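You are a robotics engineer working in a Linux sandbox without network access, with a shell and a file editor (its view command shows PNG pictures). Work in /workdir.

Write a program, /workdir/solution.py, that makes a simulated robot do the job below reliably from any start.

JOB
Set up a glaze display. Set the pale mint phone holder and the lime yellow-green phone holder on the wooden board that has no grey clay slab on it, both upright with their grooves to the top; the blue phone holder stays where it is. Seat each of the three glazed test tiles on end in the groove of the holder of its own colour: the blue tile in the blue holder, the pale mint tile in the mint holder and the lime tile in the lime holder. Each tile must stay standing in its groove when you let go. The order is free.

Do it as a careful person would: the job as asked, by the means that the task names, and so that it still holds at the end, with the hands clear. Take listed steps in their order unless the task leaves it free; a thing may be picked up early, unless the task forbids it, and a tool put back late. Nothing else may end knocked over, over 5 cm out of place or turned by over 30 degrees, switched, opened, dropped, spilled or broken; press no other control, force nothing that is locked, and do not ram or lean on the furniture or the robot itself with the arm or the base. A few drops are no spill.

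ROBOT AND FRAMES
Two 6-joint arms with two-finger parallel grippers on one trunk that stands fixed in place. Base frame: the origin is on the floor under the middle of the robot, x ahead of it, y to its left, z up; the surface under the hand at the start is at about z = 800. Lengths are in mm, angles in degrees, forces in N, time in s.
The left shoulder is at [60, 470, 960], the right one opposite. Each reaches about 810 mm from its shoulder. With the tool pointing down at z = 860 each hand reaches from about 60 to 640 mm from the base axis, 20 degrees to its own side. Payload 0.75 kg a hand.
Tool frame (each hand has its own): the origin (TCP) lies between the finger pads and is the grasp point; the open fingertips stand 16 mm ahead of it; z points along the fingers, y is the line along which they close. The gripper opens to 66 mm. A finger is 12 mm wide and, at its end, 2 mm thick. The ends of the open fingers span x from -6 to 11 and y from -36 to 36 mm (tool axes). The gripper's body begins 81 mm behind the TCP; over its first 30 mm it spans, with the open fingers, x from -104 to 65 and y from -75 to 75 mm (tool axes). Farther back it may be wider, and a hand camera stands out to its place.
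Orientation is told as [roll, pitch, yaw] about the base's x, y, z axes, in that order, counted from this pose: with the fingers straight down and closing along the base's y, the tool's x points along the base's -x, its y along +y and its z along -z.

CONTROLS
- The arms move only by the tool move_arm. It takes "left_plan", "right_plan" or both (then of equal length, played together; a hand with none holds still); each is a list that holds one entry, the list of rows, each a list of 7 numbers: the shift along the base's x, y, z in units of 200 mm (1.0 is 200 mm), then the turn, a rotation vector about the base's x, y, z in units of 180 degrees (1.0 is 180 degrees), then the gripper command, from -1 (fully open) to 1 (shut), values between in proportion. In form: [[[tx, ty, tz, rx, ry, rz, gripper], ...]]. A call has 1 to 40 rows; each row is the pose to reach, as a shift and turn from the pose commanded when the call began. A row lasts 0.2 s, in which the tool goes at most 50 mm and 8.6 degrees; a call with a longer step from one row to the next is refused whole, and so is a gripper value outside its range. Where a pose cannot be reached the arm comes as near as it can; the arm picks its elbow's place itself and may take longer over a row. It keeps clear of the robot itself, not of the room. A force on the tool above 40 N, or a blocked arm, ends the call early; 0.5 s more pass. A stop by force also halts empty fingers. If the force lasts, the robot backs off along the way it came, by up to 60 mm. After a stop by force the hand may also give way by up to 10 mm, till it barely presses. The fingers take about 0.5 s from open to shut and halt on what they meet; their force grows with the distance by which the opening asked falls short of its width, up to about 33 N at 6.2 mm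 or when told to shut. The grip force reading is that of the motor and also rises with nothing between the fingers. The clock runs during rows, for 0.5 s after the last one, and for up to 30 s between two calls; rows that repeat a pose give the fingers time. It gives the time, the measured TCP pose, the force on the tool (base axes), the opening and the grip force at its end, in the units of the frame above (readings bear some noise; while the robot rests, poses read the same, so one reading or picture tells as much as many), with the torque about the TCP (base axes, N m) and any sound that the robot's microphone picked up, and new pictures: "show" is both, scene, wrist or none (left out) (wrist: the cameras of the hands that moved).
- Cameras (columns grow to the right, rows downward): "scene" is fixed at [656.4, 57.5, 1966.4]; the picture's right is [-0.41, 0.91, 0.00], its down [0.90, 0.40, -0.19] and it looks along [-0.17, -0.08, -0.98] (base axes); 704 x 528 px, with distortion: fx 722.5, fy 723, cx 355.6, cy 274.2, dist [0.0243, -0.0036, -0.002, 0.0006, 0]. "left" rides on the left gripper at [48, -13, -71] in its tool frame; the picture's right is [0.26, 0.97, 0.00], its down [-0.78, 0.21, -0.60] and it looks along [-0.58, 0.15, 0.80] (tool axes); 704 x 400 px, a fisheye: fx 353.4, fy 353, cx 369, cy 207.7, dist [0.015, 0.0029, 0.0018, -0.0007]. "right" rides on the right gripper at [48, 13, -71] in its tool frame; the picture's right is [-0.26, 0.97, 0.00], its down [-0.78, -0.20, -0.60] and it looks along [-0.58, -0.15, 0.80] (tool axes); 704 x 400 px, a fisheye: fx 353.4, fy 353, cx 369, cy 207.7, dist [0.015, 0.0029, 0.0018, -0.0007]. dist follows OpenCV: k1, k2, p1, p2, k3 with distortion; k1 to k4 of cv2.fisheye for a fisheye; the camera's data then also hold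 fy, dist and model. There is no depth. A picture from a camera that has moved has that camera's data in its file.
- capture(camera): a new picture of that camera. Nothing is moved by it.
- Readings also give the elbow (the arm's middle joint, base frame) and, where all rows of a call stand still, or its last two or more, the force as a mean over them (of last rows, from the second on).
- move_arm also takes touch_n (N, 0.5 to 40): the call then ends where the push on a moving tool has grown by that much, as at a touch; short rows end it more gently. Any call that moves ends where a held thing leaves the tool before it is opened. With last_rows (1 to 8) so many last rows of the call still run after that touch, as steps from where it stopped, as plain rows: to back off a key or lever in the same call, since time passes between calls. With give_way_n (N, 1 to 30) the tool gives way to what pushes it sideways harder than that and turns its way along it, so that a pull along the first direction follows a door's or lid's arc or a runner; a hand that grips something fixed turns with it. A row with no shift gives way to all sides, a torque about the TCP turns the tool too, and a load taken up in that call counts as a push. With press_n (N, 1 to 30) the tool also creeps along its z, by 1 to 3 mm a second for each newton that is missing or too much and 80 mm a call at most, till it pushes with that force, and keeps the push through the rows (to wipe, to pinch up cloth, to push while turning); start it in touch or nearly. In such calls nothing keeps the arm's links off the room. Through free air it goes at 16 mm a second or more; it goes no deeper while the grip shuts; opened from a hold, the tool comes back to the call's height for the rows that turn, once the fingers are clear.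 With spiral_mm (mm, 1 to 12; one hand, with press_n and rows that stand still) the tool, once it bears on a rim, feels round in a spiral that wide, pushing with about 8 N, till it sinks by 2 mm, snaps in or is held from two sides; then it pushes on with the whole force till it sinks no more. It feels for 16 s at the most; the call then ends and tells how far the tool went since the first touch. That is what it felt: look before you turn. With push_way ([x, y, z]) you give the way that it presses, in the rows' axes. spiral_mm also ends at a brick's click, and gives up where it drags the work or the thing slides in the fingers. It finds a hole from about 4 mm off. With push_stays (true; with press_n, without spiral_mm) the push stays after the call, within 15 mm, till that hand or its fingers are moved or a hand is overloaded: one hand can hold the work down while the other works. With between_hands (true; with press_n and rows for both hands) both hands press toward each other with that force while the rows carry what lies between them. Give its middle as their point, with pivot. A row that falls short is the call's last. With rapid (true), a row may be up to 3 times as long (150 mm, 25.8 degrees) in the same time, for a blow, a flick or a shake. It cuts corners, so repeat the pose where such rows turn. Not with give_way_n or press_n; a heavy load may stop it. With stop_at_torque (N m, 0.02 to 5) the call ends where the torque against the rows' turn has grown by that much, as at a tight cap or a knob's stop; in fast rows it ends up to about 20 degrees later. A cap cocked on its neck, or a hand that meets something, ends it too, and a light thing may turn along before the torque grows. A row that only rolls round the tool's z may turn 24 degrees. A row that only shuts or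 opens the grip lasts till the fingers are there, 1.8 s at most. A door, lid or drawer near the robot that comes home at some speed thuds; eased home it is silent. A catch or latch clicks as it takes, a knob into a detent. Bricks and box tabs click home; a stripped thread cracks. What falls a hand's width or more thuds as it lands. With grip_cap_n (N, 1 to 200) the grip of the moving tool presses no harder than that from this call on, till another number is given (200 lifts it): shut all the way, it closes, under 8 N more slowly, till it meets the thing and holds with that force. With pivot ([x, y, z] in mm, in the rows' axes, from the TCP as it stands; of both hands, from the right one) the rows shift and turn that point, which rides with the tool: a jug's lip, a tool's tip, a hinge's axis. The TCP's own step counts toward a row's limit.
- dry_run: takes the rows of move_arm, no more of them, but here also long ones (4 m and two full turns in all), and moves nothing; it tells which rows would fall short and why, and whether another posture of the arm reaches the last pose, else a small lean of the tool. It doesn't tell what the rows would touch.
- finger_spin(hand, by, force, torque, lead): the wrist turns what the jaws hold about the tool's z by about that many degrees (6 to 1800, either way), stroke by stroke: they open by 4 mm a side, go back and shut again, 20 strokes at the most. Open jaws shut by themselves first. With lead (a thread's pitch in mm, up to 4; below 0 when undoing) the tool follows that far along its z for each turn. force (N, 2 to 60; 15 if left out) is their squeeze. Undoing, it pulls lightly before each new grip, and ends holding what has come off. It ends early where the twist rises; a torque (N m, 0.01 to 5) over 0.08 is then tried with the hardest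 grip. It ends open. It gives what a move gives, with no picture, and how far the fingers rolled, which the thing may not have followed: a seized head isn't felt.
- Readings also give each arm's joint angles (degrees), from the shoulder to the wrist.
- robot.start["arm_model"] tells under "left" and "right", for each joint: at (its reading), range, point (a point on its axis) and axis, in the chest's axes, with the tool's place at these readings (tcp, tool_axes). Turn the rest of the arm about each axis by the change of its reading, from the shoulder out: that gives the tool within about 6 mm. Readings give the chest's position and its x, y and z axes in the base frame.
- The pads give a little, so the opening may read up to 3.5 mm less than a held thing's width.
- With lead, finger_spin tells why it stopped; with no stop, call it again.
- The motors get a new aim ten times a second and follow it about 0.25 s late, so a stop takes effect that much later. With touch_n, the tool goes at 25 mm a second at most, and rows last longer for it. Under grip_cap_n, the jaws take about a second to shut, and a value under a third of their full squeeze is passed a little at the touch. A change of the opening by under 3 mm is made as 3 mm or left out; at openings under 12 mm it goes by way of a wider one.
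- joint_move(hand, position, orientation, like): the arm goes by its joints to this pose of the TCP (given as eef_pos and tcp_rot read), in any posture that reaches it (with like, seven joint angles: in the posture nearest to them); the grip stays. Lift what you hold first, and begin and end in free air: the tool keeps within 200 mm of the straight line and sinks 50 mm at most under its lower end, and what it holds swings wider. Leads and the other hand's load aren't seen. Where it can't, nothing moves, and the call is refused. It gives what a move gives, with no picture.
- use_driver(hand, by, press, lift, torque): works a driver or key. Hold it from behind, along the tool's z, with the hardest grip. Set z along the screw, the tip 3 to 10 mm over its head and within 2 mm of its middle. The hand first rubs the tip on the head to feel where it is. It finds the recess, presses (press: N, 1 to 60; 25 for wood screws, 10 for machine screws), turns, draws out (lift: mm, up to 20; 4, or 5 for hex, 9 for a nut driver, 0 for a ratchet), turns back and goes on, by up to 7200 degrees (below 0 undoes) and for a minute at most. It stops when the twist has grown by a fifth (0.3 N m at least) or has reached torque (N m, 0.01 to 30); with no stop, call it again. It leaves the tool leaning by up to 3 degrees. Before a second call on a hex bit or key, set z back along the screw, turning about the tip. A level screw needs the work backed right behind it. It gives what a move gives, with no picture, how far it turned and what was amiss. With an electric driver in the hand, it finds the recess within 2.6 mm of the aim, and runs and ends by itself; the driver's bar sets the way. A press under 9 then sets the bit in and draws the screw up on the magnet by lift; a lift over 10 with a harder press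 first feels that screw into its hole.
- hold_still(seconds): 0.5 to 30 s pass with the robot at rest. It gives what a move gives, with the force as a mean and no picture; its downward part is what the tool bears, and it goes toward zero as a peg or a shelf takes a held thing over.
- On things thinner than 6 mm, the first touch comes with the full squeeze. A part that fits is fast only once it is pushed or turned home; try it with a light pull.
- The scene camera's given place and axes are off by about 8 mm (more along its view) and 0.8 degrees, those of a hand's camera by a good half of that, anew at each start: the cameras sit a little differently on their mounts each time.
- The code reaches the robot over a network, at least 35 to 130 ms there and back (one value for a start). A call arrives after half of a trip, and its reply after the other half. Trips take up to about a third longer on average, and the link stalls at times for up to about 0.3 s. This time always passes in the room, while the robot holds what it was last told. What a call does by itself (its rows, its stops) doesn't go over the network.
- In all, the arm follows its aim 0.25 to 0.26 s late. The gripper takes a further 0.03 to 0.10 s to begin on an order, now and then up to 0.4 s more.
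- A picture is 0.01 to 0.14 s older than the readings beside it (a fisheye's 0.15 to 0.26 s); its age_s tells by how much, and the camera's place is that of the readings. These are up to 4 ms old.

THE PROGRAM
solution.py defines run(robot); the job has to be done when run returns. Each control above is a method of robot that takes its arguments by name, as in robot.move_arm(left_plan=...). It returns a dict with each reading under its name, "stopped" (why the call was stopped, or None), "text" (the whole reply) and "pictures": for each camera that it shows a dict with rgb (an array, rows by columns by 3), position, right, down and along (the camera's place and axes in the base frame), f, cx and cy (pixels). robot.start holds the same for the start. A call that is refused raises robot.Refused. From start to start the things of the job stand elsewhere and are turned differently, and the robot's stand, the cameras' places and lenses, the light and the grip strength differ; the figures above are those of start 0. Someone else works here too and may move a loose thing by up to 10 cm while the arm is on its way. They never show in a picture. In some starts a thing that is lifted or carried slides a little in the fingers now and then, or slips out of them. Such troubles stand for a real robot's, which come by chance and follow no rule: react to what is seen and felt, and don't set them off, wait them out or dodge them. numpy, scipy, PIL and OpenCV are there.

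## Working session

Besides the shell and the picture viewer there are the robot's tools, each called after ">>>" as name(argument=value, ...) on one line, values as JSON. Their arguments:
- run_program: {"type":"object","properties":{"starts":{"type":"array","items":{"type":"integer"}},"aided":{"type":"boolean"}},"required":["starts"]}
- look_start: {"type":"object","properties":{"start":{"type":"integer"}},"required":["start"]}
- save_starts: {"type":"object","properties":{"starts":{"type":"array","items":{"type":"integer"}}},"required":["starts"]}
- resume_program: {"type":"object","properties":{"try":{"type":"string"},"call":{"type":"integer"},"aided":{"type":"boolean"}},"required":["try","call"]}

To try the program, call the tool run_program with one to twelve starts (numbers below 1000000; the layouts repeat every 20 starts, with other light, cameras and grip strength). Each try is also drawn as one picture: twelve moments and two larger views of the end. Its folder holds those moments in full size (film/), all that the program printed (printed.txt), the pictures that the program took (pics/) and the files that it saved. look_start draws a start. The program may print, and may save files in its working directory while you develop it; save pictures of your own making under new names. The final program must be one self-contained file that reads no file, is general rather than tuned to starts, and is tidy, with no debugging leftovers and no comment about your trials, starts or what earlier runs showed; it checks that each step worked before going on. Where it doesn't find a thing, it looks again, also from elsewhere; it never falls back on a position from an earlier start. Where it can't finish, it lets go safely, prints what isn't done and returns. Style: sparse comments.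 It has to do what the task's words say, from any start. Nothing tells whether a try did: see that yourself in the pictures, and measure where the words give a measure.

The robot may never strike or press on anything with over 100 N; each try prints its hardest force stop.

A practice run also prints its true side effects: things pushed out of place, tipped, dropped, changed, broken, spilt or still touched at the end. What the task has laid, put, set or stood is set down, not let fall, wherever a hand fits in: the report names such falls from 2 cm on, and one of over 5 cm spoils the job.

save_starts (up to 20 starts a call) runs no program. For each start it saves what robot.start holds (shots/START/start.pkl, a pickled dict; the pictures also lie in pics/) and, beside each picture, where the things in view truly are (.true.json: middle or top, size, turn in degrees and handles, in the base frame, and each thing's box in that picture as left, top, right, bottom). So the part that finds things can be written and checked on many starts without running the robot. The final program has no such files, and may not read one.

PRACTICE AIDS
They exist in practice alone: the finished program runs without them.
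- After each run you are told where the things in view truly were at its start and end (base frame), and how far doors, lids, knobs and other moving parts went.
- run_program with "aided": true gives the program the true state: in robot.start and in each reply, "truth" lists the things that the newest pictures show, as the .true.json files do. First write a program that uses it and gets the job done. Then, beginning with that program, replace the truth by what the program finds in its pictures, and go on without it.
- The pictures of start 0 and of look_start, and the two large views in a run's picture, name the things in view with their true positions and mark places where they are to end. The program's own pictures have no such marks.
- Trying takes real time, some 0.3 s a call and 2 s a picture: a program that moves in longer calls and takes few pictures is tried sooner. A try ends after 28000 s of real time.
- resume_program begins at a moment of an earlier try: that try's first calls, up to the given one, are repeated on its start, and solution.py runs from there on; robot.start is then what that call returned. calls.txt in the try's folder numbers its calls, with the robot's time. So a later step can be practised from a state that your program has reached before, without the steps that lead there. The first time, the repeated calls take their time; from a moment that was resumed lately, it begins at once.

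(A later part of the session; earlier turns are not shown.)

View /workdir/view/a.png

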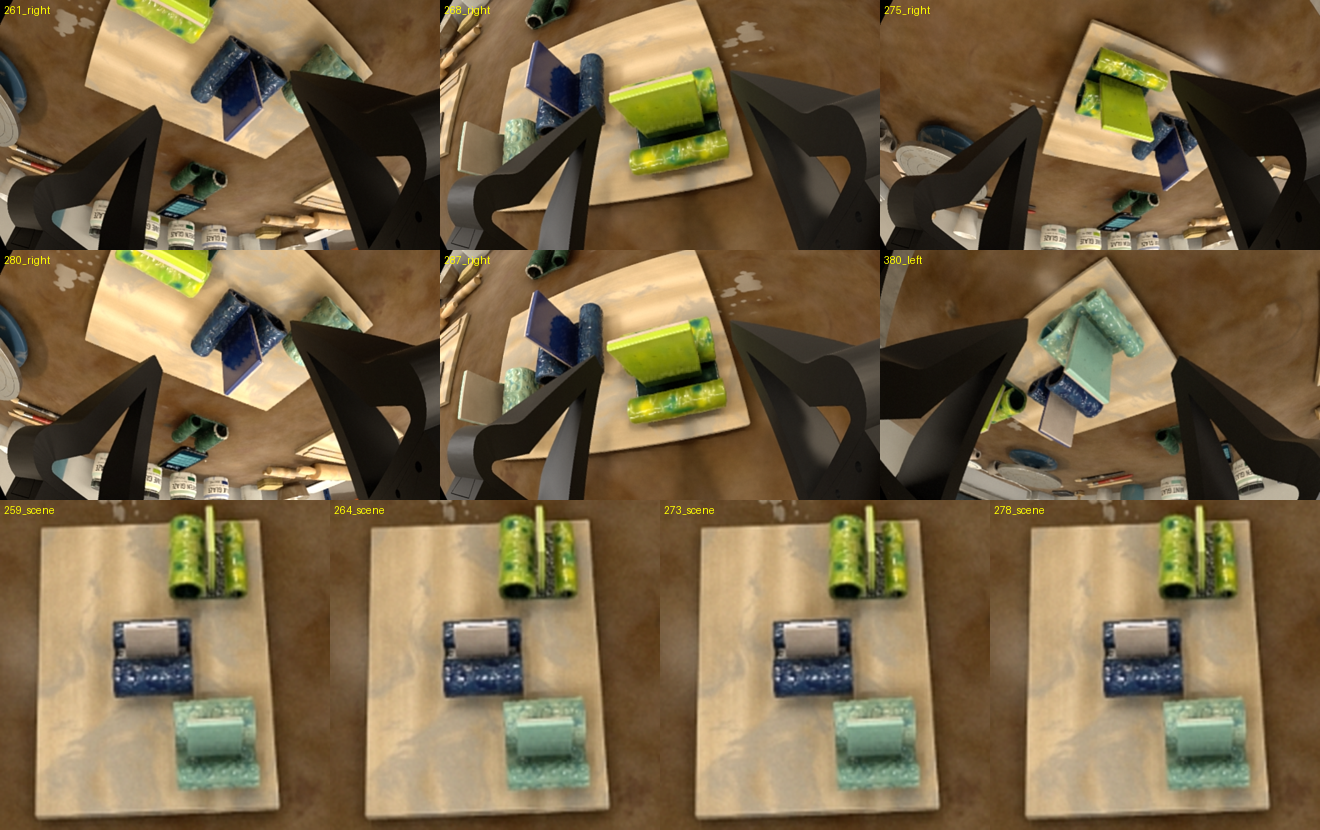

